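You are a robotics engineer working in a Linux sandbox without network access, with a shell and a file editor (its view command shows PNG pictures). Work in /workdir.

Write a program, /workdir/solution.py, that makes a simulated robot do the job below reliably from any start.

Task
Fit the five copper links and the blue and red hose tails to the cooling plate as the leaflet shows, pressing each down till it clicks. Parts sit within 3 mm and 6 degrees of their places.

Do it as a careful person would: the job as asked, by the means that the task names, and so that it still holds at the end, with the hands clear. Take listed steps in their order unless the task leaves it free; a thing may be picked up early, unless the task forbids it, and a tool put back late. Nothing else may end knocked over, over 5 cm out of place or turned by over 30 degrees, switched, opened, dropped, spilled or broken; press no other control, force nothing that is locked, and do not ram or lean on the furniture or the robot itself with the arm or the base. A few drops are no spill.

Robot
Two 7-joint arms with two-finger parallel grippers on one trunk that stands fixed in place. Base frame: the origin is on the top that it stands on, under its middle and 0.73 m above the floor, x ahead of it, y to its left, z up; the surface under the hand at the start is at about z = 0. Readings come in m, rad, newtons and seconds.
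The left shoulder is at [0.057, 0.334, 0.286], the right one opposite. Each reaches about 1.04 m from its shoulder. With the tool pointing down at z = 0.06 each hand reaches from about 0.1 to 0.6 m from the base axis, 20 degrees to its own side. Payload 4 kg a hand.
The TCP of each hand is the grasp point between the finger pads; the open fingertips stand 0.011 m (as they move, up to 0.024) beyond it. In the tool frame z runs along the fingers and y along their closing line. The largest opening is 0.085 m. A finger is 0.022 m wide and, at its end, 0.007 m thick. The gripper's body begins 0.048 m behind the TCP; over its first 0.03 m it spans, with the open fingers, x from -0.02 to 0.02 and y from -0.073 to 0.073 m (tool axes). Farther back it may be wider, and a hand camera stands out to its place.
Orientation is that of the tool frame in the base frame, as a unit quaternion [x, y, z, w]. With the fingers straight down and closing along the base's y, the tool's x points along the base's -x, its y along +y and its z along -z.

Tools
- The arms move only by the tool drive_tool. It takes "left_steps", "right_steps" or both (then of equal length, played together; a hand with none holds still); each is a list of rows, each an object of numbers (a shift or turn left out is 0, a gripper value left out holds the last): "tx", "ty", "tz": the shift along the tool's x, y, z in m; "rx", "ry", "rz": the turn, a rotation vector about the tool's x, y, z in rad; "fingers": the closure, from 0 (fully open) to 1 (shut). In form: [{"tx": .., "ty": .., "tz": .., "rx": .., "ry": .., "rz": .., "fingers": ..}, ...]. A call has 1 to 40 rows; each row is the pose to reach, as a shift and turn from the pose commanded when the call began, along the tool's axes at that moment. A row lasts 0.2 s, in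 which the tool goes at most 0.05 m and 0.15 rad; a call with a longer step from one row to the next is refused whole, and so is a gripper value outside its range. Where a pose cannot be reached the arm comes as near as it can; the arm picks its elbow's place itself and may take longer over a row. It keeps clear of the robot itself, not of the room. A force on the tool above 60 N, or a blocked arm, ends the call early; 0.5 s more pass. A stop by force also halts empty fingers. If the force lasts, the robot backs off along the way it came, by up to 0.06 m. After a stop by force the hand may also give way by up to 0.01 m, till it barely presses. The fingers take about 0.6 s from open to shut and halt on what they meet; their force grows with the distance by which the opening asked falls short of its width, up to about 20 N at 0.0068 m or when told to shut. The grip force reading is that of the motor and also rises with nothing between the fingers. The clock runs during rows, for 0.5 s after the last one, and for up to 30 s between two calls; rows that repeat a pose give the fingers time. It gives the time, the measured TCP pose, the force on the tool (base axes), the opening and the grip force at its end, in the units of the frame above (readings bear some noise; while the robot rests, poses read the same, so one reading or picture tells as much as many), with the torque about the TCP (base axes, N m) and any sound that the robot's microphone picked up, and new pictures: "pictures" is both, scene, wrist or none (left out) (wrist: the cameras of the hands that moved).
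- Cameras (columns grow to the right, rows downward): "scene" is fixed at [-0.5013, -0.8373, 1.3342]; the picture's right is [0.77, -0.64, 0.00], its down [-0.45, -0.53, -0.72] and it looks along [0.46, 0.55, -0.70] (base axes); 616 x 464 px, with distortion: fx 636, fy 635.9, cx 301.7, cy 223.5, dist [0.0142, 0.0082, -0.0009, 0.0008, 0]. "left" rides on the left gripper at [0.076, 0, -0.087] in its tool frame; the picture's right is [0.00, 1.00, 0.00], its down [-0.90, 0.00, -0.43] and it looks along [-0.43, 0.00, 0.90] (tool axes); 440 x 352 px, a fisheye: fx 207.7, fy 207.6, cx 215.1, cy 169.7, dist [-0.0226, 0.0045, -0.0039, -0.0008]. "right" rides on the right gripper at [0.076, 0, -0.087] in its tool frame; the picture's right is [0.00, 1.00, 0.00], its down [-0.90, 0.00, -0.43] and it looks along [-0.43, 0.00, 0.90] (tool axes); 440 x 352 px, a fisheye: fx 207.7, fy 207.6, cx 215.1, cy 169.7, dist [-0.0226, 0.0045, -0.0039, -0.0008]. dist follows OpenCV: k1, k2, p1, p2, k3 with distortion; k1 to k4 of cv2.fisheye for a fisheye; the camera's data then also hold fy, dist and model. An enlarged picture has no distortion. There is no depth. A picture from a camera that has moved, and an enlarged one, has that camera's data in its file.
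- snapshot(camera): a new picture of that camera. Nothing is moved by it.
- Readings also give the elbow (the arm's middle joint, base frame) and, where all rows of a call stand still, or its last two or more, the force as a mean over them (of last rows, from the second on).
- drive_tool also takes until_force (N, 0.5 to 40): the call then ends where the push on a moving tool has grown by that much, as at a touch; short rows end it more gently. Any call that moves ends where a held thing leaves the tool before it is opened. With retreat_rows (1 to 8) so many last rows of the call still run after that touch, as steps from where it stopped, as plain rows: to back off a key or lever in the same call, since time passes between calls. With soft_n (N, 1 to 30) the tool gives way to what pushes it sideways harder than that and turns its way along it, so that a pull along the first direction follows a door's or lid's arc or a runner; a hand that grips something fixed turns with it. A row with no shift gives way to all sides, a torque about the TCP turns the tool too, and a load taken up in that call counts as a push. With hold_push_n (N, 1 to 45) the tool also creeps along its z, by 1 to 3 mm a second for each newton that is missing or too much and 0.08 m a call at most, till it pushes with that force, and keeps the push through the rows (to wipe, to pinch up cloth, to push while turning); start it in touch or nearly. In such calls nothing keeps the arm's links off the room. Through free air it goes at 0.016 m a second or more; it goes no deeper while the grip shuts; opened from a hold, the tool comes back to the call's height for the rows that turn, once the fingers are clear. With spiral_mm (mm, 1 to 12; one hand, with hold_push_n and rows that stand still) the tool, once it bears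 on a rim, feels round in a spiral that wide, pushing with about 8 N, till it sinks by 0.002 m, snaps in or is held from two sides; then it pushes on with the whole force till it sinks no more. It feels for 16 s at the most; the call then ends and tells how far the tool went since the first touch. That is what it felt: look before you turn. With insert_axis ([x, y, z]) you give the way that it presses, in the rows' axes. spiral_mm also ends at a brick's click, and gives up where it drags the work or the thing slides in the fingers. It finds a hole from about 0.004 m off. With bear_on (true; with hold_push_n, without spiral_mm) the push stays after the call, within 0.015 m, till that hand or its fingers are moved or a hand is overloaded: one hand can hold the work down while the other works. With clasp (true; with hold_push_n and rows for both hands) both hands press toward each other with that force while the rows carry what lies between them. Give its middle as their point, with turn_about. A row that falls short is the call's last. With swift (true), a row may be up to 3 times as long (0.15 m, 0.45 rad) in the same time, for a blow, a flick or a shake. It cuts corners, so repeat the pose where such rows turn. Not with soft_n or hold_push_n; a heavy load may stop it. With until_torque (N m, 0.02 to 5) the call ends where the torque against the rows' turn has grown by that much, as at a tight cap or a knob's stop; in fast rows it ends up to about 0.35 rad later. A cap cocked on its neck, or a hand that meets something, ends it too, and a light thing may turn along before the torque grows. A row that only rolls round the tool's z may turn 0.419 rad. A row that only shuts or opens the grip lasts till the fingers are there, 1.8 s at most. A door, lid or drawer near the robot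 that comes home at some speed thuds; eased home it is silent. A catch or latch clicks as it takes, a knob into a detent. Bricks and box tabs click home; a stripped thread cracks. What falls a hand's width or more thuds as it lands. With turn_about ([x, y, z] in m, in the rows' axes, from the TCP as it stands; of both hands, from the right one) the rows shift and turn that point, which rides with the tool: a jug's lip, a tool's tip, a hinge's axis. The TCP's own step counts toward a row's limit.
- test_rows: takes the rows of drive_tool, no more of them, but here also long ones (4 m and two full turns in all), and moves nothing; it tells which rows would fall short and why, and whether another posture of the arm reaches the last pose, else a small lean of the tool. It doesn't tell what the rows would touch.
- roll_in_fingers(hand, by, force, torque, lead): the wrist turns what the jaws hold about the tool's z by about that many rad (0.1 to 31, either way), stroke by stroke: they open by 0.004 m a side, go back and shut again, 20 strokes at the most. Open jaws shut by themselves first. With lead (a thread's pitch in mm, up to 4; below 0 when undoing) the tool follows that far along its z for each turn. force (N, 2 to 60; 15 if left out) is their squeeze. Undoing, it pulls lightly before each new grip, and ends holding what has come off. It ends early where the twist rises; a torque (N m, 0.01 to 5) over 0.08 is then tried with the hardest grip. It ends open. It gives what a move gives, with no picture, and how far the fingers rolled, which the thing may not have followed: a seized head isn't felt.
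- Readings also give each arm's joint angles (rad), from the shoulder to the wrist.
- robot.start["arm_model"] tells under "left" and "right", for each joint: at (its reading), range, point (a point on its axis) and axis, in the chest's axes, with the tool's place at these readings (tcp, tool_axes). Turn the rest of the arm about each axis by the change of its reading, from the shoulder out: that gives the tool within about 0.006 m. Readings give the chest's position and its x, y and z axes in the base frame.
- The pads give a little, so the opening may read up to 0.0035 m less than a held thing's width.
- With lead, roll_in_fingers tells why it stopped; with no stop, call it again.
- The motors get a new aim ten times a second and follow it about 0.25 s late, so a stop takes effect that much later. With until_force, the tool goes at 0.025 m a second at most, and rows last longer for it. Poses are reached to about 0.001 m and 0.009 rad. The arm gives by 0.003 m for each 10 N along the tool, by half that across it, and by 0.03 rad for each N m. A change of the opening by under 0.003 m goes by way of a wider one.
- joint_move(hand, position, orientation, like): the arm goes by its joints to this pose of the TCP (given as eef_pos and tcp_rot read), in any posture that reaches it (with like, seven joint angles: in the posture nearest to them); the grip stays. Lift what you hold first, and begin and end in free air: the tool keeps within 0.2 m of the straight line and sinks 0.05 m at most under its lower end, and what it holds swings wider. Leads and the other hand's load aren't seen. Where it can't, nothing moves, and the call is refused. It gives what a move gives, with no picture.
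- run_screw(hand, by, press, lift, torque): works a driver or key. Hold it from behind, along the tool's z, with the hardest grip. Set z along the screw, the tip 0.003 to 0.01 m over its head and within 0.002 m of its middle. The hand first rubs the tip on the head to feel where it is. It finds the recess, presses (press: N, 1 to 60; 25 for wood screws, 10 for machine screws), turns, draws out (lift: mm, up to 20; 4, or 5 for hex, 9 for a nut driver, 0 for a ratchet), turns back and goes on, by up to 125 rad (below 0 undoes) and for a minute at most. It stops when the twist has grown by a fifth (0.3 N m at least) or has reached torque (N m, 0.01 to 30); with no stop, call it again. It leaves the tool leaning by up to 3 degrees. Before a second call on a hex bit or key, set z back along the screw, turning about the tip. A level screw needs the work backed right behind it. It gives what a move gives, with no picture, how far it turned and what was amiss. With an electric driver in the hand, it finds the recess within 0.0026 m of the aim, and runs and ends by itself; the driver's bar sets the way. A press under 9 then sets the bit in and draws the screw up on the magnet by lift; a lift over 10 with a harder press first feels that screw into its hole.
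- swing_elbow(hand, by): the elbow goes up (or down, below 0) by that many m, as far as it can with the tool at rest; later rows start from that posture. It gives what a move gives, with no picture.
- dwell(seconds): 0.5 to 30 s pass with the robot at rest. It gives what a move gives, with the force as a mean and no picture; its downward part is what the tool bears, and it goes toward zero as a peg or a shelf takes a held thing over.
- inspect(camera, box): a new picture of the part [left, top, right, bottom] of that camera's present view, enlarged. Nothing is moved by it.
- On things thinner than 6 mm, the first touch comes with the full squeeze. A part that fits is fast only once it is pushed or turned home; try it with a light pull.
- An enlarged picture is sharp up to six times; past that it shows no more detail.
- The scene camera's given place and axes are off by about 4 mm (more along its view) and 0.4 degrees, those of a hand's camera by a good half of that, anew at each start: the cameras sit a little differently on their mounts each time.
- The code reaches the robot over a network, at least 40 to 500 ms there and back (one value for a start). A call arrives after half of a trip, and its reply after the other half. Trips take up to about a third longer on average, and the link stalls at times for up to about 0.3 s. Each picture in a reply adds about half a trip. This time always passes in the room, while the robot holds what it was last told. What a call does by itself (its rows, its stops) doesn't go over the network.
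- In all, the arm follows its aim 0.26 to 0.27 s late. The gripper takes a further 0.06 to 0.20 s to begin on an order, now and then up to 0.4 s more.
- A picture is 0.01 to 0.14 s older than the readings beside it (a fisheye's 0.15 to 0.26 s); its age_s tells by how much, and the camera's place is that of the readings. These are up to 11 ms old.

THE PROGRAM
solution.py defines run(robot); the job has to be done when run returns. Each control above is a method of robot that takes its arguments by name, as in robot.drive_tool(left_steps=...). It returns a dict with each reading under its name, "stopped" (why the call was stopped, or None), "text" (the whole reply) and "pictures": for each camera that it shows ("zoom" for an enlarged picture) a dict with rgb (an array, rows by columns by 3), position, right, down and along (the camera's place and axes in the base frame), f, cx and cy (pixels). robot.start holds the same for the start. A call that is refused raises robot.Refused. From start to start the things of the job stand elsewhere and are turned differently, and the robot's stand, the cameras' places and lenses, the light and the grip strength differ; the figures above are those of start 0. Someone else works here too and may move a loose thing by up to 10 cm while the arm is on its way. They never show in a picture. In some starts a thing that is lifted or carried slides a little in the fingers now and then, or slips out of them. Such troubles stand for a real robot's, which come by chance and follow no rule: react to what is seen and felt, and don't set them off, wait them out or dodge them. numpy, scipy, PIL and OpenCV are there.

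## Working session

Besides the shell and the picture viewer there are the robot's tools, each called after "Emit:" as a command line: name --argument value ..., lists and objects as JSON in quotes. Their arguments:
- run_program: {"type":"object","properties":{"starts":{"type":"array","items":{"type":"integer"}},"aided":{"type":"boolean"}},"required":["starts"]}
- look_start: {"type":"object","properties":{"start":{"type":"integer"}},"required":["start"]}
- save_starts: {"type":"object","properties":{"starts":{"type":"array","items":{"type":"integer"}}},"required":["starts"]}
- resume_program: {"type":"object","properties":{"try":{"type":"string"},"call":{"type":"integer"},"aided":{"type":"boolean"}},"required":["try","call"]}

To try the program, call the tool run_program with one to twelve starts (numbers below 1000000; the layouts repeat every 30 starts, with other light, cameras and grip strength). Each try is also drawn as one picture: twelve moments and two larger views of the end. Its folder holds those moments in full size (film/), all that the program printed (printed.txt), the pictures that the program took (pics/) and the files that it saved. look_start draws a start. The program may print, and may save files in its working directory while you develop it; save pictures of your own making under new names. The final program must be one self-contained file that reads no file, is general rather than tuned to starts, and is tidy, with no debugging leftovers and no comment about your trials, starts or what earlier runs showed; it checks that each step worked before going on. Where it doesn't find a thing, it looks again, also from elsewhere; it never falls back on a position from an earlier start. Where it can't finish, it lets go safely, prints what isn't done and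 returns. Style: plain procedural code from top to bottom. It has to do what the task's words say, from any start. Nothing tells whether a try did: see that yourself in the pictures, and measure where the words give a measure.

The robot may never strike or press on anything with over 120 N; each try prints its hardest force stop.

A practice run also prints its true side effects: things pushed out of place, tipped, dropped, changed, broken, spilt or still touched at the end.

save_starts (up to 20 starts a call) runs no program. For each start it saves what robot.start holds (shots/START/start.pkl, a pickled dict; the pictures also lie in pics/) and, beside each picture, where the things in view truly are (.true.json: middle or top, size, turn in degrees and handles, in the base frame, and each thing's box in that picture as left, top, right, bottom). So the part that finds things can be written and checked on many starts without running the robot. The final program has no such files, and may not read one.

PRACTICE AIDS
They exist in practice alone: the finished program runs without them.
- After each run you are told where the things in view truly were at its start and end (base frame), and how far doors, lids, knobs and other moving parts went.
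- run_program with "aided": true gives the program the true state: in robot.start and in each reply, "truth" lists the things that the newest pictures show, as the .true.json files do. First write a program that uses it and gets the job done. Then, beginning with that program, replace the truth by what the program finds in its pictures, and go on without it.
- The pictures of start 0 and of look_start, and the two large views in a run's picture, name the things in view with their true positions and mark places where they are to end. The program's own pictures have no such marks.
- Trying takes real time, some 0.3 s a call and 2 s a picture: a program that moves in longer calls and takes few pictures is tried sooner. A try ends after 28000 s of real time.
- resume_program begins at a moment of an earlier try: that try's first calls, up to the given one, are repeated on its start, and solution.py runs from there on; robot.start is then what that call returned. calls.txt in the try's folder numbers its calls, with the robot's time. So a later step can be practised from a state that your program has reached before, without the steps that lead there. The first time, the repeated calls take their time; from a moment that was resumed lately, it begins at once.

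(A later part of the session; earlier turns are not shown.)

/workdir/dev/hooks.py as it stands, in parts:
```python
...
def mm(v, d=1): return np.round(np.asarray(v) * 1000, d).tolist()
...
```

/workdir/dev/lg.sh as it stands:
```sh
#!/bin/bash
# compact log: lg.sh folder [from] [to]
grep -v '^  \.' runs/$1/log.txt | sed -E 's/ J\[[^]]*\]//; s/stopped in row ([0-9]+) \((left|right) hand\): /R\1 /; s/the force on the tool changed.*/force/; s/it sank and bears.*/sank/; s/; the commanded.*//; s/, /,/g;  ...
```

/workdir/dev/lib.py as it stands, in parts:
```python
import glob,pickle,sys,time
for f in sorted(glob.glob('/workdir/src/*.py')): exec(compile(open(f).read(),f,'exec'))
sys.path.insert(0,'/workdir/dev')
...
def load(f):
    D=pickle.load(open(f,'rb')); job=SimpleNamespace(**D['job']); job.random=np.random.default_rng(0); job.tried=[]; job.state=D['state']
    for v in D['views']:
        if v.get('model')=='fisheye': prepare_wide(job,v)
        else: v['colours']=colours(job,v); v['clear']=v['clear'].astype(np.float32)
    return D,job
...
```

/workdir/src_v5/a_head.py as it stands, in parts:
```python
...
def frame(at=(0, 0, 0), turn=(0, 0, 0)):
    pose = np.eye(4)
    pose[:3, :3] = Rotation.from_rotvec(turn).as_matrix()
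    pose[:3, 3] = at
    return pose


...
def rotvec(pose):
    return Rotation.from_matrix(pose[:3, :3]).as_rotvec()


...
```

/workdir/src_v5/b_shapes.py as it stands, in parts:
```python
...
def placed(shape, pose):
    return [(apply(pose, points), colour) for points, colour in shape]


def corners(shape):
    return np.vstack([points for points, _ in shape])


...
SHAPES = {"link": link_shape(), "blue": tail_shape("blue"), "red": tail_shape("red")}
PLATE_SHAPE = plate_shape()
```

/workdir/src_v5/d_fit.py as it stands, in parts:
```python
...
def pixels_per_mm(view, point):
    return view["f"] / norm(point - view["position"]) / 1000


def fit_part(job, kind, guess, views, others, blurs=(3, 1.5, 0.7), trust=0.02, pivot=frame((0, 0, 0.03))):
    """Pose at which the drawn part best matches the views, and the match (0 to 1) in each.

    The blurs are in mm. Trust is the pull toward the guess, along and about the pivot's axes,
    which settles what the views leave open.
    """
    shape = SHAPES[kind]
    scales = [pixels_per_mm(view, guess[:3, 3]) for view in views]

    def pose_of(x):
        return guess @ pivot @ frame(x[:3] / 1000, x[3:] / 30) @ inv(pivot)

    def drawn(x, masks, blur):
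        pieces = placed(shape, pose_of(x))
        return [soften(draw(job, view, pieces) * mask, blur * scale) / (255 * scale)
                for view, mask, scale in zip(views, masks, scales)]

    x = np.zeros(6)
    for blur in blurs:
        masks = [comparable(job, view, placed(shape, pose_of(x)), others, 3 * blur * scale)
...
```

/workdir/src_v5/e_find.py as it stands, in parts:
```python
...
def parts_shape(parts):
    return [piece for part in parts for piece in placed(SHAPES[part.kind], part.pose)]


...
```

```bash
cd /workdir && bash dev/lg.sh 018_start46 | cut -c1-200 | head -130
```

```text
SURVEY 57 t145 l[177,310,42]T0m0.96 l[116,231,30]T0m0.92 l[117,-105,30]T0m0.90 l[282,333,42]T0m0.96 l[379,-115,41]T0m0.94 b[114,32,7]T93m0.86 NOT r[334,-284,41]T0m0.84
SPOT 66 t170 r[333,-285,41]T0m0.94 NOT r[333,-284,41]T0m0.94
    | [-0.2,-0.5,-0] yaw 0.0 tilt 0.0/0
PLAN 66 t170 link [379,-115,41] T0 right seat [297,101,54] cost 0.2 slant 0 lean 0 tw 0.6/0.5 w9/29
 before 70 link [0.94] shift [-1.4,0.3,-0.1] turn [0.2,1,0.8] | [-0.6,-1,-1.9] yaw 0.6 tilt 1.0/0
  ! 75 t188 drive r n10  p[339.9,-12.1,143.1] w0.0002 F[-0.3,0.4,0.1]  R1 the held thing left the tool
lost
SURVEY 105 t241 l[177,310,42]T0m0.96 l[333,-21,46]T56m0.94 l[140,-107,32]T56m0.88 l[282,333,42]T0m0.96 l[116,231,31]T0m0.92 b[113,32,7]T91m0.88 r[333,-284,40]T0m0.85 NOT
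PLAN 105 t241 link [333,-21,46] T56 right stand [240,-190,12] cost 8.7 slant 57 lean 35 tw 1.8/2.4 w20/40
 before 109 link [0.97] shift [1.5,0.4,-0.4] turn [1.5,0.5,-2] | [-0.2,-1,-0.9] yaw 0.6 tilt 56.7/59
 held 118 link [0.92 0.89] shift [0.4,0.7,1.9] turn [1.3,0.4,-0.5] | [-0.5,-0.1,-0.3] yaw 0.3 tilt 1.5/3
  ! 121 t283 drive r n22 {'uf': 2.5} p[229.2,-216.7,36] w0.0188 F[0.1,0.4,1.6]  R8 force
set down
PLAN 123 t286 link [240,-190,42] T0 left seat [297,101,54] cost 1.2 slant 15 lean 15 tw -1.5/-1.0 w9/29
 before 129 link [0.96] shift [0.5,0.8,0.2] turn [0,0.5,0] | [-0.4,-0.8,-0.6] yaw 0.2 tilt 0.5/0
 held 138 link [0.97 0.94] shift [-1.6,-0.3,-0.7] turn [-0.7,-3.2,0] | [-0.3,0.8,-1.3] yaw 0.1 tilt 3.4/1
  ! 141 t334 drive l n5 {'hp': 10} p[295.1,101.5,111.7] w0.0095 F[-0.2,0.7,0.1] snap R5 sank
 seat off [-1.5,1.8,-1.3] [-1.3,-0,0.4] snap : [-0.0019,0.0034,-0.0014]
  ! 142 t335 drive l n8 {'uf': 4} p[295.1,101.5,111.7] w0.0095 F[0.8,-0.3,-0.3]  R3 force
seated
PLAN 144 t338 link [282,333,42] T0 left seat [297,9,54] cost 1.6 slant 15 lean 15 tw -2.0/-0.8 w9/29
 before 149 link [0.97] shift [0.8,-0.3,-0.6] turn [-0.4,0.4,0.4] | [-0.5,0.1,-1] yaw 0.1 tilt 0.5/0
 held 157 link [0.96 0.97] shift [-1.1,-6.8,1] turn [-16.1,0.3,-0.1] | [-0.2,0.4,-0.8] yaw -0.0 tilt 15.9/16
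  ! 160 t370 drive l n5 {'hp': 10} p[296,9.4,111.7] w0.0095 F[-0.1,0.2,0.7] snap R5 sank
 seat off [-1.4,1.5,-0.8] [-0.2,0.8,0.1] snap h: [-0.0014,0.0023,-0.018]
  ! 161 t372 drive l n8 {'uf': 4} p[295.9,9.4,111.7] w0.0095 F[0.2,0.8,-0.5]  R3 force
seated
PLAN 163 t375 blue [113,32,7] T91 right lie [325,-144,22] cost 5.8 slant 98 lean 7 tw -1.3/1.4 w20/40
 before 169 blue [0.98] shift [0.9,0,0.5] turn [-0.1,0.1,-0] | [-2.1,-0,-1.7] yaw 0.0 tilt 91.1/92
  ! 173 t411 drive r n10  p[149.7,15.1,77] w0.0001 F[1.2,1.3,0.2]  R9 the held thing left the tool
lost
SURVEY 204 t469 l[177,310,42]T0m0.94 l[117,-106,31]T0m0.89 l[116,231,30]T0m0.93 NOT b[129,33,7]T93m0.84 r[334,-283,40]T0m0.84 r[333,-284,40]T0m0.83 r[334,-284,41]T0m0.82
SPOT 214 t497 b[129,32,9]T91m0.91 NOT
    | [-1.1,-0.1,-0.4] yaw 0.0 tilt 90.6/92
SPOT 224 t514 r[332,-285,42]T0m0.93 NOT r[333,-285,41]T0m0.93
    | [-0.5,-0.6,0.3] yaw 0.0 tilt 0.0/0
PLAN 224 t514 blue [129,32,9] T91 right lie [325,-144,22] cost 7.0 slant 98 lean 7 tw -1.2/1.5 w10/30
 before 228 blue [0.99] shift [-0,-0.6,0.7] turn [0.6,-0,0.3] | [-1.7,-0.1,-1] yaw 0.0 tilt 91.2/92
 held 237 blue [0.97 0.93] shift [-0.2,1.8,-1.1] turn [-1,0.3,-2.5] | [0.2,0,0.9] yaw 0.0 tilt 91.0/93
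  ! 240 t560 drive r n21 {'uf': 2.5} p[346.2,-183,39.3] w0.0105 F[-0.7,0.7,-0.8]  R7 force
set down
PLAN 242 t564 blue [340,-171,22] T91 right stand [320,-190,12] cost 6.5 slant 65 lean 26 tw -1.1/2.4 w10/30
 before 247 blue [0.93] shift [-0.4,0.6,0.5] turn [-0.9,-0.1,-0.3] | [0.1,-1.4,0.9] yaw 0.0 tilt 92.4/92
  ! 258 t605 drive r n6  p[331.2,-208.5,93.2] w0.0 F[0.5,1.1,-0.1]  R1 the held thing left the tool
lost
SURVEY 289 t662 l[176,310,42]T0m0.95 l[118,-106,30]T0m0.89 l[115,230,30]T0m0.92 b[321,-192,41]T0m0.86 NOT b[321,-191,40]T0m0.85 r[334,-284,40]T0m0.81
SPOT 298 t690 r[333,-285,41]T0m0.94 NOT r[333,-284,41]T0m0.94
    | [-0.3,-0.5,-0.4] yaw 0.0 tilt 0.0/0
PLAN 298 t690 blue [321,-192,41] T0 right seat [297,170,54] cost 1.1 slant 0 lean 0 tw 0.0/-1.9 w10/30
 before 303 blue [0.96] shift [-1,-1,-0.1] turn [-2.4,0.1,0.3] | [-0.6,-0.7,-0.2] yaw 0.0 tilt 2.4/0
 held 312 blue [0.97 0.95] shift [0,0.1,3.1] turn [-0.5,-0.1,0.8] | [0.3,0.2,0.2] yaw 0.0 tilt 0.5/0
  ! 315 t726 drive r n5 {'hp': 10} p[294,171.1,107.6] w0.0104 F[0.6,-0.4,0.5] snap R5 sank
 seat off [-2.1,0.9,0.7] [-0.4,-0.4,-0.3] snap : [-0.0032,0.0019,-0.0177]
  ! 316 t727 drive r n8 {'uf': 4} p[294,171.1,107.6] w0.0104 F[0.8,-0.2,0.5]  R4 force
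seated
PLAN 318 t730 red [333,-285,41] T0 right seat [297,-60,54] cost 0.9 slant 0 lean 0 tw 0.1/-1.9 w10/30
 before 323 red [0.96] shift [-0.2,-0.3,-0.2] turn [-1.5,-0.2,0.1] | [-0.7,-0.5,-0.6] yaw 0.0 tilt 1.5/0
  ! 328 t752 drive r n10  p[317.7,-198.7,97.4] w0.0002 F[0.3,-0.9,0.8]  R3 the held thing left the tool
lost
SURVEY 361 t813 l[177,310,42]T0m0.97 l[115,231,30]T0m0.94 l[119,-106,32]T0m0.89 r[322,-218,41]T0m0.85 NOT l[118,-106,31]T0m0.82 r[322,-218,41]T0m0.85
PLAN 361 t813 red [322,-218,41] T0 right seat [297,-60,54] cost 0.6 slant 0 lean 0 tw 0.1/-1.9 w10/30
 before 367 red [0.96] shift [0,-1.3,-0] turn [-1.5,-0.1,-0.1] | [-0.9,-0.6,-0.6] yaw 0.0 tilt 1.5/0
 held 375 red [0.96 0.95] shift [0.1,0.5,2.6] turn [-0.3,-0.2,1.6] | [-0.6,-0,1] yaw 0.0 tilt 0.2/0
  ! 378 t861 drive r n5 {'hp': 10} p[296,-58.2,108] w0.0104 F[-1.3,-0.7,0.2] snap R5 sank
 seat off [-0.5,1.4,0.7] [-0.2,0.1,-0] snap h: [-0.0006,0.0002,-0.001]
  ! 379 t862 drive r n8 {'uf': 4} p[296,-58.2,108] w0.0104 F[-1.3,-0.1,-0.1]  R3 force
seated
PLAN 381 t866 link [119,-106,32] T0 left seat [229,147,54] cost 1.6 slant 15 lean 15 tw 1.4/-0.9 w9/29
 before 387 link [0.98] shift [-0.9,-0.9,-0.9] turn [-0.6,-0.1,1.2] | [-0.1,-0.5,0.2] yaw 0.4 tilt 0.6/0
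 held 397 link [0.96 0.88] shift [-0.3,-6.5,2.2] turn [-16.1,0.9,-0.3] | [-0.1,0.8,-0.4] yaw -0.9 tilt 16.1/16
  ! 400 t915 drive l n5 {'hp': 10} p[226.9,147.4,111.4] w0.0097 F[0.7,-0.8,1.7] snap R5 sank
 seat off [-2.2,0.7,0.2] [0,0.4,0] snap : [-0.0025,0.0013,-0.0182]
  ! 401 t916 drive l n8 {'uf': 4} p[226.9,147.4,111.4] w0.0097 F[0.3,-0.8,0.5]  R4 force
seated
PLAN 403 t920 link [115,231,30] T0 right seat [229,55,54] cost 3.0 slant 28 lean 28 tw 0.7/0.6 w9/29
 before 409 link [0.92] shift [-1.2,0.3,-0.2] turn [0.5,0.4,-0.7] | [-0.4,-0.6,-0.6] yaw 0.2 tilt 0.6/0
 held 417 link [0.94 0.94] shift [-1.7,0.4,-0.1] turn [0.9,-0.3,-0] | [-0.5,-1.3,0.2] yaw -0.4 tilt 0.9/0
  ! 420 t961 drive r n5 {'hp': 10} p[227.1,54,111.7] w0.0099 F[-1.2,1.2,1.4] snap R5 sank
 seat off [-1,-0.4,-0.4] [0.2,-0.5,0.5] snap  [-0.0027,-0.0018,-0.0183]
  ! 421 t962 drive r n8 {'uf': 4} p[227.1,54,111.7] w0.0099 F[-1.1,-0.1,2.9]  R1 force
seated
PLAN 423 t966 link [177,310,42] T0 left seat [229,-37,54] cost 3.5 slant 28 lean 28 tw -1.8/-0.7 w9/29
 before 429 link [0.97] shift [0.9,-0.1,-0.7] turn [-0,0.3,0.7] | [-0.6,0.2,-1.1] yaw 0.1 tilt 0.3/0
 held 437 link [0.94 0.94] shift [-1,-0.5,-1.3] turn [0.8,0.4,-0.3] | [-0.7,-0.1,-1.1] yaw -0.2 tilt 0.6/1
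  ! 440 t1001 drive l n5 {'hp': 10} p[230.7,-37.1,112.5] w0.0134 F[0.2,-0.3,0.1] snap R5 sank
 seat off [-0.1,1.2,-0.8] [0.2,-0.6,0.3] snap h: [-0.0025,0.0007,-0.018]
  ! 441 t1002 drive l n7 {'uf': 4} p[230.7,-37.1,112.5] w0.0134 F[0.1,0.3,-1.2]  R4 force
seated
```

```bash
cd /workdir && ls runs/018_start46 | grep -v pkl; ls shots/16 shots/16/pics; cat > dev/t15.py <<'EOF'
# which things moved between the start and each dump (aided runs): parts that no plan had touched, plate, leaflet
import glob,pickle,json,sys,re,numpy as np
from types import SimpleNamespace
for d in sorted(glob.glob(sys.argv[1])):
    n=int(d.split('start')[-1])%30
    T0={}
    for f in glob.glob(f'shots/{n}/pics/*.true.json'):
        J=json.load(open(f)); J=J['things'] if isinstance(J,dict) and 'things' in J else J
        for t in J: T0[(t['name'],tuple(np.round(t.get('centre',t.get('top')),3)))]=t
    fs=sorted(glob.glob(d+'/*.pkl')); out=[]
    for k,f in enumerate(fs):
        if k and 'survey' not in f and k<len(fs)-1: continue
        D=pickle.load(open(f,'rb'))
        for t in D['truth'] or []:
            if k and ('link' in t['name'] or 'tail' in t['name']): continue
            c=np.array(t.get('centre',t.get('top')))
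            e=min([np.linalg.norm(c-np.array(key[1])) for key in T0 if key[0]==t['name']],default=0)
            if e>0.0017: out.append(f"{f.split('/')[-1][:3]}:{t['name'][:10]}{e*1000:.0f}")
    print(d[5:],*out)
EOF
python3 dev/t15.py 'runs/01[4-8]*'
```

```text
calls.txt
film
film.png
log.txt
pics
printed.txt
solution.py
shots/16:
pics
start.pkl

shots/16/pics:
000_left.json
000_left.png
000_left.true.json
000_right.json
000_right.png
000_right.true.json
000_scene.json
000_scene.png
000_scene.true.json
014_start0
014_start3
014_start4
014_start6
014_start8
014_start9
015_start10
015_start12
015_start13
015_start5
015_start7
016_start11
016_start14
016_start15
016_start16
016_start17
016_start18
017_start19
017_start20
017_start21
017_start22
017_start23
017_start24
017_start25
017_start26
017_start27
017_start29
018_start1
018_start17
018_start18
018_start2
018_start20
018_start25
018_start28
018_start43
018_start46 361:cooling pl2
018_start59
```

```bash
cd /workdir && python3 - <<'EOF'
import glob,re,numpy as np
for d in sorted(glob.glob('runs/01[3-8]*')):
    L=open(d+'/log.txt').read().split('\n'); plan=''
    for l in L:
        if l.startswith('PLAN'): plan=l
        m=re.match(r' before (\d+) (\w+) \[([\d. ]+)\] shift (\[.*?\]) turn.*?(vs true \[.*?\])?( yaw.*)?$',l)
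        if m:
            s=np.linalg.norm(eval(m[4])); 
            if s>5 or float(m[3].split()[0])<.8: print(d[5:],plan[5:50],'|',m[3],round(s,1),m[5],m[6])
EOF
```

```text
013_start1 293 t650 link [291.0, -224.0, 28.0] T98 left  | 0.99 6.0 vs true [-1.2, -0.4, 0.8]  yaw -0.2 tilt 96.8/98
013_start1 308 t683 link [321.0, 250.0, 38.0] T0 left se | 0.73 5.5 vs true [-3.8, 8.5, -6.2]  yaw -21.7 tilt 4.9/0
013_start6 355 t844 link [518.0, 327.0, 29.0] T103 left  | 0.63 3.5 vs true [173.6, 327.1, -56.5]  yaw 31.3 tilt 101.7/0
013_start6 416 t982 link [353.0, -173.0, 67.0] T59 right | 0.52 5.3 vs true [15.8, 43.6, 21.9]  yaw -26.0 tilt 60.0/175
014_start9 122 t314 red [359.0, -371.0, 42.0] T0 right s | 0.35 4.1 vs true [-20.1, -18.0, 14.9]  yaw 0.0 tilt 5.7/92
015_start13 510 t1129 link [370.0, 258.0, 71.0] T14 left  | 0. 3.6 vs true [8.3, 40.0, 46.6]  yaw 6.2 tilt 19.6/98
017_start20 167 t445 red [360.0, -230.0, 37.0] T0 right s | 0.33 2.1 vs true [-12.0, -17.8, 11.8]  yaw 0.0 tilt 5.6/92
017_start22 237 t618 red [362.0, 252.0, 46.0] T0 left sea | 0.55 4.7 vs true [-2.2, -20.6, 20.8]  yaw 0.0 tilt 11.1/92
017_start25 187 t465 blue [300.0, 190.0, 37.0] T0 left se | 0.64 4.2 vs true [0.0, 0.4, 10.6]  yaw 0.0 tilt 7.2/93
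```

```bash
cd /workdir && ls runs/018_start46/pics | head -40; python3 - <<'EOF'
import glob,pickle,json
for f in sorted(glob.glob('/workdir/runs/018_start46/*.pkl')):
    D=pickle.load(open(f,'rb'))
    for t in D['truth']:
        if 'plate' in t['name']: print(f[-16:],t['centre'],t['yaw'],t.get('tilt'), t.get('size'))
EOF
```

```text
000_left.json
000_left.png
000_right.json
000_right.png
000_scene.json
000_scene.png
012_left.json
012_left.png
014_left.json
014_left.png
017_left.json
017_left.png
019_left.json
019_left.png
022_left.json
022_left.png
024_left.json
024_left.png
032_right.json
032_right.png
035_right.json
035_right.png
037_right.json
037_right.png
040_right.json
040_right.png
042_right.json
042_right.png
045_right.json
045_right.png
053_zoom.json
053_zoom.png
056_zoom.json
056_zoom.png
058_zoom.json
058_zoom.png
062_zoom.json
062_zoom.png
066_zoom.json
066_zoom.png
6/057_survey.pkl [0.263, 0.055, 0.042] -90.0 0 [0.29, 0.12, 0.06]
t46/066_spot.pkl [0.263, 0.055, 0.042] -90.0 0 [0.29, 0.12, 0.06]
6/070_before.pkl [0.263, 0.055, 0.042] -90.0 0 [0.29, 0.12, 0.06]
6/105_survey.pkl [0.263, 0.055, 0.042] -90.0 0 [0.29, 0.12, 0.06]
6/109_before.pkl [0.263, 0.055, 0.042] -90.0 0 [0.29, 0.12, 0.06]
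t46/118_held.pkl [0.263, 0.055, 0.042] -90.0 0 [0.29, 0.12, 0.06]
6/129_before.pkl [0.263, 0.055, 0.042] -90.0 0 [0.29, 0.12, 0.06]
t46/138_held.pkl [0.263, 0.055, 0.042] -90.0 0 [0.29, 0.12, 0.06]
6/149_before.pkl [0.261, 0.056, 0.042] -90.0 0 [0.29, 0.12, 0.06]
t46/157_held.pkl [0.261, 0.056, 0.042] -90.0 0 [0.29, 0.12, 0.06]
6/169_before.pkl [0.262, 0.056, 0.042] -90.0 0 [0.29, 0.12, 0.06]
6/204_survey.pkl [0.262, 0.056, 0.042] -90.0 0 [0.29, 0.12, 0.06]
t46/214_spot.pkl [0.262, 0.056, 0.042] -90.0 0 [0.29, 0.12, 0.06]
t46/224_spot.pkl [0.262, 0.056, 0.042] -90.0 0 [0.29, 0.12, 0.06]
6/228_before.pkl [0.262, 0.056, 0.042] -90.0 0 [0.29, 0.12, 0.06]
t46/237_held.pkl [0.262, 0.056, 0.042] -90.0 0 [0.29, 0.12, 0.06]
6/247_before.pkl [0.262, 0.056, 0.042] -90.0 0 [0.29, 0.12, 0.06]
6/289_survey.pkl [0.262, 0.056, 0.042] -90.0 0 [0.29, 0.12, 0.06]
t46/298_spot.pkl [0.262, 0.056, 0.042] -90.0 0 [0.29, 0.12, 0.06]
6/303_before.pkl [0.262, 0.056, 0.042] -90.0 0 [0.29, 0.12, 0.06]
t46/312_held.pkl [0.262, 0.056, 0.042] -90.0 0 [0.29, 0.12, 0.06]
6/323_before.pkl [0.261, 0.056, 0.042] -90.0 0 [0.29, 0.12, 0.06]
6/361_survey.pkl [0.261, 0.056, 0.042] -90.0 0 [0.29, 0.12, 0.06]
6/367_before.pkl [0.261, 0.056, 0.042] -90.0 0 [0.29, 0.12, 0.06]
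t46/375_held.pkl [0.261, 0.056, 0.042] -90.0 0 [0.29, 0.12, 0.06]
6/387_before.pkl [0.262, 0.056, 0.042] -90.0 0 [0.29, 0.12, 0.06]
t46/397_held.pkl [0.262, 0.056, 0.042] -90.0 0 [0.29, 0.12, 0.06]
6/409_before.pkl [0.262, 0.056, 0.042] -90.0 0 [0.29, 0.12, 0.06]
t46/417_held.pkl [0.262, 0.056, 0.042] -90.0 0 [0.29, 0.12, 0.06]
6/429_before.pkl [0.262, 0.056, 0.042] -90.0 0 [0.29, 0.12, 0.06]
t46/437_held.pkl [0.262, 0.056, 0.042] -90.0 0 [0.29, 0.12, 0.06]
```

```bash
cd /workdir && grep -A12 '^ held 138' runs/018_start46/log.txt | cut -c1-330; python3 - <<'EOF'
import glob,pickle,json,numpy as np
for d in sorted(glob.glob('/workdir/runs/01[3-8]*')):
    last=None;o=[]
    for f in sorted(glob.glob(d+'/*.pkl')):
        D=pickle.load(open(f,'rb'))
        for t in D['truth']:
            if 'plate' in t['name']:
                c=np.r_[np.array(t['centre'][:2])*1000,t['yaw']]
                if last is not None and abs(c-last).max()>.1: o.append(f"{f.split('/')[-1][:3]}{(c-first).round().astype(int).tolist()}".replace(' ',''))
                if last is None: first=c
                last=c
    if o: print(d[14:],*o)
EOF
grep -h 'seat off' runs/01[678]*/log.txt | python3 -c "
import sys,re,numpy as np
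A=[];W=[]
for l in sys.stdin:
    if 'snap' in l:
        v=re.findall(r'\[[^\]]*\]',l); A.append(eval(v[0])); W.append(eval(v[2]) if len(v)>2 else [np.nan]*3)
A=np.array(A);W=np.array(W)*1000;print(len(A),A.mean(0),A.std(0),np.percentile(np.hypot(*A[:,:2].T),[50,90,99,100]))
print(np.nanpercentile(np.hypot(*W[:,:2].T),[10,50,90,99,100]), np.nanmean(W[:,2]>-5))"
```

```text
 held 138 link [0.97 0.94] shift [-1.6, -0.3, -0.7] turn [-0.7, -3.2, 0.0] | vs true [-0.3, 0.8, -1.3] yaw 0.1 tilt 3.4/1
  . 139 t322 drive l n6  p[294.9, 99.5, 143.1] w0.0095 F[-0.5, -0.6, -1.3] J[1.0, 0.2, 0.4, 2.3, -0.5, 0.6, 1.4]  
  . 140 t323 drive l n5 {'until_force': 4} p[297.0, 97.7, 132.4] w0.0095 F[-0.9, -0.6, -1.3] J[1.0, 0.3, 0.5, 2.3, -0.5, 0.6, 1.5]  
  ! 141 t334 drive l n5 {'hold_push_n': 10} p[295.1, 101.5, 111.7] w0.0095 F[-0.2, 0.7, 0.1] J[0.9, 0.3, 0.4, 2.3, -0.7, 0.5, 1.6] snap stopped in row 5 (left hand): it sank and bears again, or is held from two sides; the commanded pose is now the measured one
 seat off [-1.5, 1.8, -1.3] [-1.3, -0.0, 0.4] snap : [-0.0019, 0.0034, -0.0014]
  ! 142 t335 drive l n8 {'until_force': 4} p[295.1, 101.5, 111.7] w0.0095 F[0.8, -0.3, -0.3] J[0.9, 0.3, 0.4, 2.3, -0.7, 0.5, 1.6]  stopped in row 3 (left hand): the force on the tool changed by as much as was asked; the commanded pose now lies on the row's line, as far along as th
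  . 143 t336 drive l n3  p[295.1, 101.5, 111.7] w0.0299 F[0.2, 0.6, 0.1] J[0.9, 0.3, 0.4, 2.3, -0.7, 0.5, 1.6]  
  . 144 t338 drive l n7  p[295.7, 115.3, 168.9] w0.0299 F[0.5, 0.3, 0.0] J[1.0, 0.1, 0.5, 2.3, -0.4, 0.7, 1.4]  
seated
PLAN 144 t338 link [282.0, 333.0, 42.0] T0 left seat [297.0, 9.0, 54.0] cost 1.6 slant 15 lean 15 tw -2.0/-0.8 w9/29
  . 145 t341 drive l n7  p[294.0, 115.4, 211.8] w0.0299 F[0.4, -0.6, 0.5] J[1.0, 0.0, 0.5, 2.2, -0.3, 0.8, 1.2]  
  . 146 t344 joint l n0  p[296.7, 324.5, 209.5] w0.0299 F[-0.2, -0.4, 0.2] J[0.0, 0.2, -0.1, 2.1, 0.1, 1.2, 1.9]  
  . 147 test l 'every row is in reach'
018_start46 149[-2,1,0] 169[-1,1,0] 323[-2,1,0] 387[-1,1,0]
182 [0.12637363 0.07857143 0.22197802] [0.46582909 0.63083073 0.70138046] [0.5        1.23365446 2.33614827 2.3430749 ]
[0.2236068  0.53851648 1.61740932 3.33554305 3.89486842] 0.9065934065934066
```

```bash
cd /workdir && python3 - <<'EOF'
import glob,re,numpy as np
for d in sorted(glob.glob('runs/01[678]*')):
    L=open(d+'/log.txt').read().split('\n'); held='';plan=''
    for l in L:
        if l.startswith(' held'): held=l
        if l.startswith('PLAN'): plan=l
        if l.startswith(' seat off') and 'snap' in l:
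            v=re.findall(r'\[[^\]]*\]',l)
            w=np.array(eval(v[2]))*1000
            if np.hypot(*w[:2])>1.9 and d[-2:]!='46': print(d[5:],plan.split(']')[1].split()[1],re.search(r'slant \d+',plan)[0],held[6:].replace(', ',',').replace('vs true',''),'off',v[0].replace(' ',''),'went',w.round(1).tolist())
EOF
```

```text
016_start16 right slant 15 87 link [0.99 0.98] shift [-0.1,-8.0,-6.9] turn [-13.8,1.3,-0.5] |  [-0.2,-1.1,-0.2] yaw -0.5 tilt 13.7/15 off [0.3,-0.6,-0.0] went [-0.3, -2.4, -18.2]
016_start18 right slant 0 115 blue [0.98 0.95] shift [-0.0,-0.1,0.0] turn [-0.2,0.0,-0.5] |  [0.6,1.1,0.3] yaw 0.0 tilt 0.1/6 off [1.5,1.8,0.7] went [1.4, 2.2, -3.6]
017_start23 left slant 0 113 blue [0.96 0.97] shift [0.2,-0.9,1.3] turn [-0.9,-0.2,-0.1] |  [-0.2,-0.4,0.2] yaw 0.0 tilt 1.1/0 off [-0.0,0.6,0.1] went [2.9, 1.0, -17.8]
017_start23 left slant 15 152 link [0.97 0.97] shift [0.5,-0.6,-1.8] turn [-1.3,0.0,0.0] |  [-0.1,-0.2,-0.1] yaw 0.4 tilt 1.2/0 off [-0.5,0.7,-0.4] went [-0.4, 2.1, -17.9]
017_start23 left slant 21 174 link [0.97 0.95] shift [-1.7,-7.0,0.7] turn [-16.1,0.2,-0.1] |  [-0.6,1.6,-1.4] yaw 0.2 tilt 16.3/16 off [-0.4,2.3,-1.3] went [0.6, 2.8, -17.8]
017_start27 right slant 15 225 link [0.98 0.92] shift [0.1,-0.3,2.3] turn [-0.4,0.8,-0.3] |  [0.2,1.1,2.1] yaw -0.2 tilt 0.8/1 off [-0.3,1.2,1.7] went [-0.3, 2.3, -18.0]
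018_start18 right slant 15 186 link [0.98 0.95] shift [-0.3,0.7,0.7] turn [1.5,0.9,0.1] |  [-1.1,-1.8,-0.3] yaw 0.0 tilt 1.6/1 off [0.2,-1.1,0.3] went [0.6, -2.4, -18.2]
018_start20 right slant 15 171 link [0.99 0.95] shift [-0.1,0.6,0.7] turn [1.4,0.4,-0.1] |  [-0.7,-0.5,-0.6] yaw -0.0 tilt 1.3/1 off [-0.0,-1.5,-0.5] went [0.3, -2.1, -18.1]
018_start43 right slant 0 107 blue [0.97 0.94] shift [0.1,0.7,-0.8] turn [-0.5,-0.1,1.0] |  [-0.4,0.1,0.4] yaw 0.0 tilt 0.7/0 off [0.6,0.2,-0.2] went [0.1, -2.4, -17.9]
```

```bash
cd /workdir && grep -n "fit_part" src/*.py dev/*.py | cut -c1-150; python3 - <<'EOF'
import re
s=open('/workdir/src/d_fit.py').read()
s=s.replace('''def fit_part(job, kind, guess, views, others, blurs=(3, 1.5, 0.7), trust=0.02, pivot=frame((0, 0, 0.03))):
    """Pose at which the drawn part best matches the views, and the match (0 to 1) in each.

    The blurs are in mm. Trust is the pull toward the guess, along and about the pivot's axes,
    which settles what the views leave open.
    """
    shape = SHAPES[kind]
    scales = [pixels_per_mm(view, guess[:3, 3]) for view in views]

    def pose_of(x):
        return guess @ pivot @ frame(x[:3] / 1000, x[3:] / 30) @ inv(pivot)
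''','''def fit_shape(job, shape, guess, views, others, blurs=(3, 1.5, 0.7), trust=0.02, pivot=frame((0, 0, 0.03))):
    """Pose at which the drawn shape best matches the views, and the match (0 to 1) in each.

    The blurs are in mm. Trust is the pull toward the guess, along and about the pivot's axes,
    which settles what the views leave open.
    """
    scales = [pixels_per_mm(view, guess[:3, 3]) for view in views]
    lever = max(30, 400 * np.ptp(corners(shape), axis=0).max())

    def pose_of(x):
        return guess @ pivot @ frame(x[:3] / 1000, x[3:] / lever) @ inv(pivot)
''')
open('/workdir/src/d_fit.py','w').write(s)
import glob
for f in glob.glob('/workdir/src/*.py')+glob.glob('/workdir/dev/*.py'):
    s=open(f).read()
    t=re.sub(r'fit_part\(job, ?([\w.\[\]\']+),',r'fit_shape(job, SHAPES[\1],',s)
    if t!=s: open(f,'w').write(t)
EOF
grep -n "fit_shape" src/*.py | cut -c1-190
cat > dev/t16.py <<'EOF'
exec(open('dev/lib.py').read())
for f in sorted(sum([glob.glob(a) for a in sys.argv[1:]],[])):
    D,job=load(f); t0=time.time()
    T=[t for t in D['truth'] if 'plate' in t['name']][0]
    shape=placed(placed(PLATE_SHAPE,job.plate)+parts_shape(job.fitted),inv(job.plate))
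    V=D['views']
    if len(V)>6: V=sorted(V,key=lambda v:norm(v['position']-job.plate[:3,3]))[:4]
    g=job.plate@frame((.003,-.003,0),(0,0,.02))
    pose,m=fit_shape(job,shape,g,V,parts_shape(job.loose),(4,2,1.2),np.array([.02,.02,1e3,1e3,1e3,.02]))
    d=inv(job.plate)@pose
    print(f[5:],len(job.fitted),m.round(2),(d[:3,3]*1000).round(1),'yaw mm',(rotvec(d)[2]*115).round(1),'true',((T['centre']-job.plate[:3,3])[:2]*1000).round(1),'%.1fs'%(time.time()-t0))
EOF
export OMP_NUM_THREADS=1 OPENBLAS_NUM_THREADS=1 MALLOC_TRIM_THRESHOLD_=4000000000 MALLOC_MMAP_THRESHOLD_=1000000000; python3 dev/t16.py 'runs/018_start[1245]*/*_survey.pkl' 'runs/018_start46/*_held.pkl'
```

```text
src/d_fit.py:46:def fit_part(job, kind, guess, views, others, blurs=(3, 1.5, 0.7), trust=0.02, pivot=frame((0, 0, 0.03))):
src/e_find.py:103:        pose, match = fit_part(job, kind, pose, cuts, others, blurs=(3, 2))
src/h_job.py:36:    pose, match = fit_part(job, part.kind, plan.start, [view], known_shape(job, part), trust=0.1)
src/h_job.py:80:        pose, match = fit_part(job, part.kind, start, views, known_shape(job, part), (5, 3, 1.5, 0.7), trust, grip.pivot)
dev/t2.py:18:        q,m=fit_part(job,kind,g,[a['pic'],b['pic']],others)
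dev/t2.py:20:            t=dict(t,yaw=t['yaw']+180); q,m=fit_part(job,kind,true_pose(t)[1],[a['pic'],b['pic']],others)
dev/t3.py:12:            kind,p=true_pose(dict(t,yaw=t['yaw']+dy)); q,m=fit_part(job,kind,p,[a['pic'],b['pic']],[])
dev/t3.py:33:    for it in items: it[2],_=fit_part(it[0],it[1],it[2],it[3],[],blurs=(0.7,))
dev/t6.py:19:        q,m=fit_part(job,'stub',job.plate@frame(STUBS[k]),V,[],blurs=(1.5,1))
src/d_fit.py:46:def fit_shape(job, shape, guess, views, others, blurs=(3, 1.5, 0.7), trust=0.02, pivot=frame((0, 0, 0.03))):
src/e_find.py:103:        pose, match = fit_shape(job, SHAPES[kind], pose, cuts, others, blurs=(3, 2))
src/h_job.py:36:    pose, match = fit_shape(job, SHAPES[part.kind], plan.start, [view], known_shape(job, part), trust=0.1)
src/h_job.py:80:        pose, match = fit_shape(job, SHAPES[part.kind], start, views, known_shape(job, part), (5, 3, 1.5, 0.7), trust, grip.pivot)
018_start1/056_survey.pkl 0 [0.81 0.76 0.69 0.65] [-0.1  0.2 -0. ] yaw mm 0.1 true [ 0. -0.] 0.7s
018_start1/187_survey.pkl 4 [0.84 0.82 0.85 0.77] [ 0.2  0.1 -0. ] yaw mm -0.3 true [ 0. -0.] 0.9s
018_start1/249_survey.pkl 5 [0.9  0.81 0.82 0.89] [ 0.3  0.3 -0. ] yaw mm 0.3 true [ 0. -0.] 0.9s
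018_start17/055_survey.pkl 0 [0.73 0.71 0.7  0.73] [ 0.4  0.5 -0. ] yaw mm -0.1 true [ 0.  -0.2] 1.0s
018_start18/057_survey.pkl 0 [0.75 0.77 0.69 0.7 ] [ 0.2  0.1 -0. ] yaw mm 0.3 true [0.5 0.1] 0.8s
018_start18/285_survey.pkl 6 [0.9  0.89 0.88 0.84] [ 0.3  0.2 -0. ] yaw mm 0.2 true [0.5 0.1] 1.1s
018_start2/052_survey.pkl 0 [0.81 0.84 0.67 0.75] [ 0.   0.1 -0. ] yaw mm 0.1 true [0.5 0. ] 0.8s
018_start20/056_survey.pkl 0 [0.77 0.84 0.67 0.74] [ 0.1  0.5 -0. ] yaw mm -0.3 true [ 0.1 -0.3] 1.0s
018_start25/055_survey.pkl 0 [0.72 0.69 0.69 0.68] [ 0.3  0.2 -0. ] yaw mm 0.0 true [0.3 0. ] 0.9s
018_start25/174_survey.pkl 4 [0.84 0.83 0.8  0.82] [ 0.2  0.2 -0. ] yaw mm -0.0 true [0.3 0. ] 1.1s
018_start25/219_survey.pkl 4 [0.81 0.84 0.86 0.78] [ 0.3  0.3 -0. ] yaw mm -0.2 true [0.3 0. ] 1.2s
018_start25/306_survey.pkl 6 [0.92 0.87 0.9  0.88] [0.2 0.  0. ] yaw mm 0.1 true [0.3 0. ] 1.1s
018_start28/055_survey.pkl 0 [0.81 0.76 0.72 0.82] [ 0.5  0.1 -0. ] yaw mm -0.0 true [0.4 0.2] 0.8s
018_start43/056_survey.pkl 0 [0.81 0.83 0.68 0.74] [ 0.2  0.1 -0. ] yaw mm 0.0 true [0.5 0.3] 0.8s
018_start43/153_survey.pkl 3 [0.9  0.87 0.84 0.83] [ 0.3  0.3 -0. ] yaw mm 0.1 true [0.5 0.3] 0.9s
018_start46/057_survey.pkl 0 [0.62 0.61 0.67 0.69] [ 0.3  0.  -0. ] yaw mm 0.3 true [0.3 0.3] 0.7s
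018_start46/105_survey.pkl 0 [0.65 0.57 0.47 0.46] [0.1 0.2 0. ] yaw mm 0.1 true [0.3 0.3] 1.4s
018_start46/118_held.pkl 0 [0.85 0.85] [ 0.4  0.7 -0. ] yaw mm -1.0 true [0.3 0.3] 1.0s
018_start46/138_held.pkl 0 [0.42 0.84] [ 1.2 -1.3 -0. ] yaw mm 1.3 true [0.3 0.3] 0.6s
018_start46/157_held.pkl 1 [0.66 0.84] [-0.8 -0.1 -0. ] yaw mm 1.8 true [-1.7  1.3] 0.7s
018_start46/204_survey.pkl 2 [0.73 0.63 0.78 0.59] [-1.9  0.6 -0. ] yaw mm 1.4 true [-0.7  1.3] 1.3s
018_start46/237_held.pkl 2 [0.   0.92] [-1.5  0.4 -0. ] yaw mm 0.0 true [-0.7  1.3] 0.7s
018_start46/289_survey.pkl 2 [0.76 0.72 0.65 0.75] [-1.4  0.8 -0. ] yaw mm 0.7 true [-0.7  1.3] 1.1s
018_start46/312_held.pkl 2 [0.72 0.92] [-1.3  0.7 -0. ] yaw mm 0.7 true [-0.7  1.3] 0.6s
018_start46/361_survey.pkl 3 [0.76 0.73 0.73 0.71] [-1.5  0.6 -0. ] yaw mm 0.9 true [-1.7  1.3] 1.2s
018_start46/375_held.pkl 3 [0.43 0.91] [-1.9  1.1 -0. ] yaw mm 1.0 true [-1.7  1.3] 1.0s
018_start46/397_held.pkl 4 [0.95 0.93] [-1.1  1.  -0. ] yaw mm 1.6 true [-0.7  1.3] 0.6s
018_start46/417_held.pkl 5 [0.55 0.94] [-1.2  0.7 -0. ] yaw mm 1.2 true [-0.7  1.3] 0.5s
018_start46/437_held.pkl 6 [0.67 0.93] [-1.7  1.2 -0. ] yaw mm 1.0 true [-0.7  1.3] 0.6s
018_start59/052_survey.pkl 0 [0.79 0.77 0.63 0.63] [ 0.3  0.3 -0. ] yaw mm 0.0 true [ 0.2 -0.4] 0.6s
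018_start59/118_survey.pkl 1 [0.76 0.83 0.7  0.76] [ 0.4  0.2 -0. ] yaw mm -0.3 true [ 0.2 -0.4] 0.9s
018_start59/161_survey.pkl 1 [0.81 0.82 0.67 0.7 ] [ 0.3  0.1 -0. ] yaw mm 0.2 true [ 0.2 -0.4] 0.8s
```

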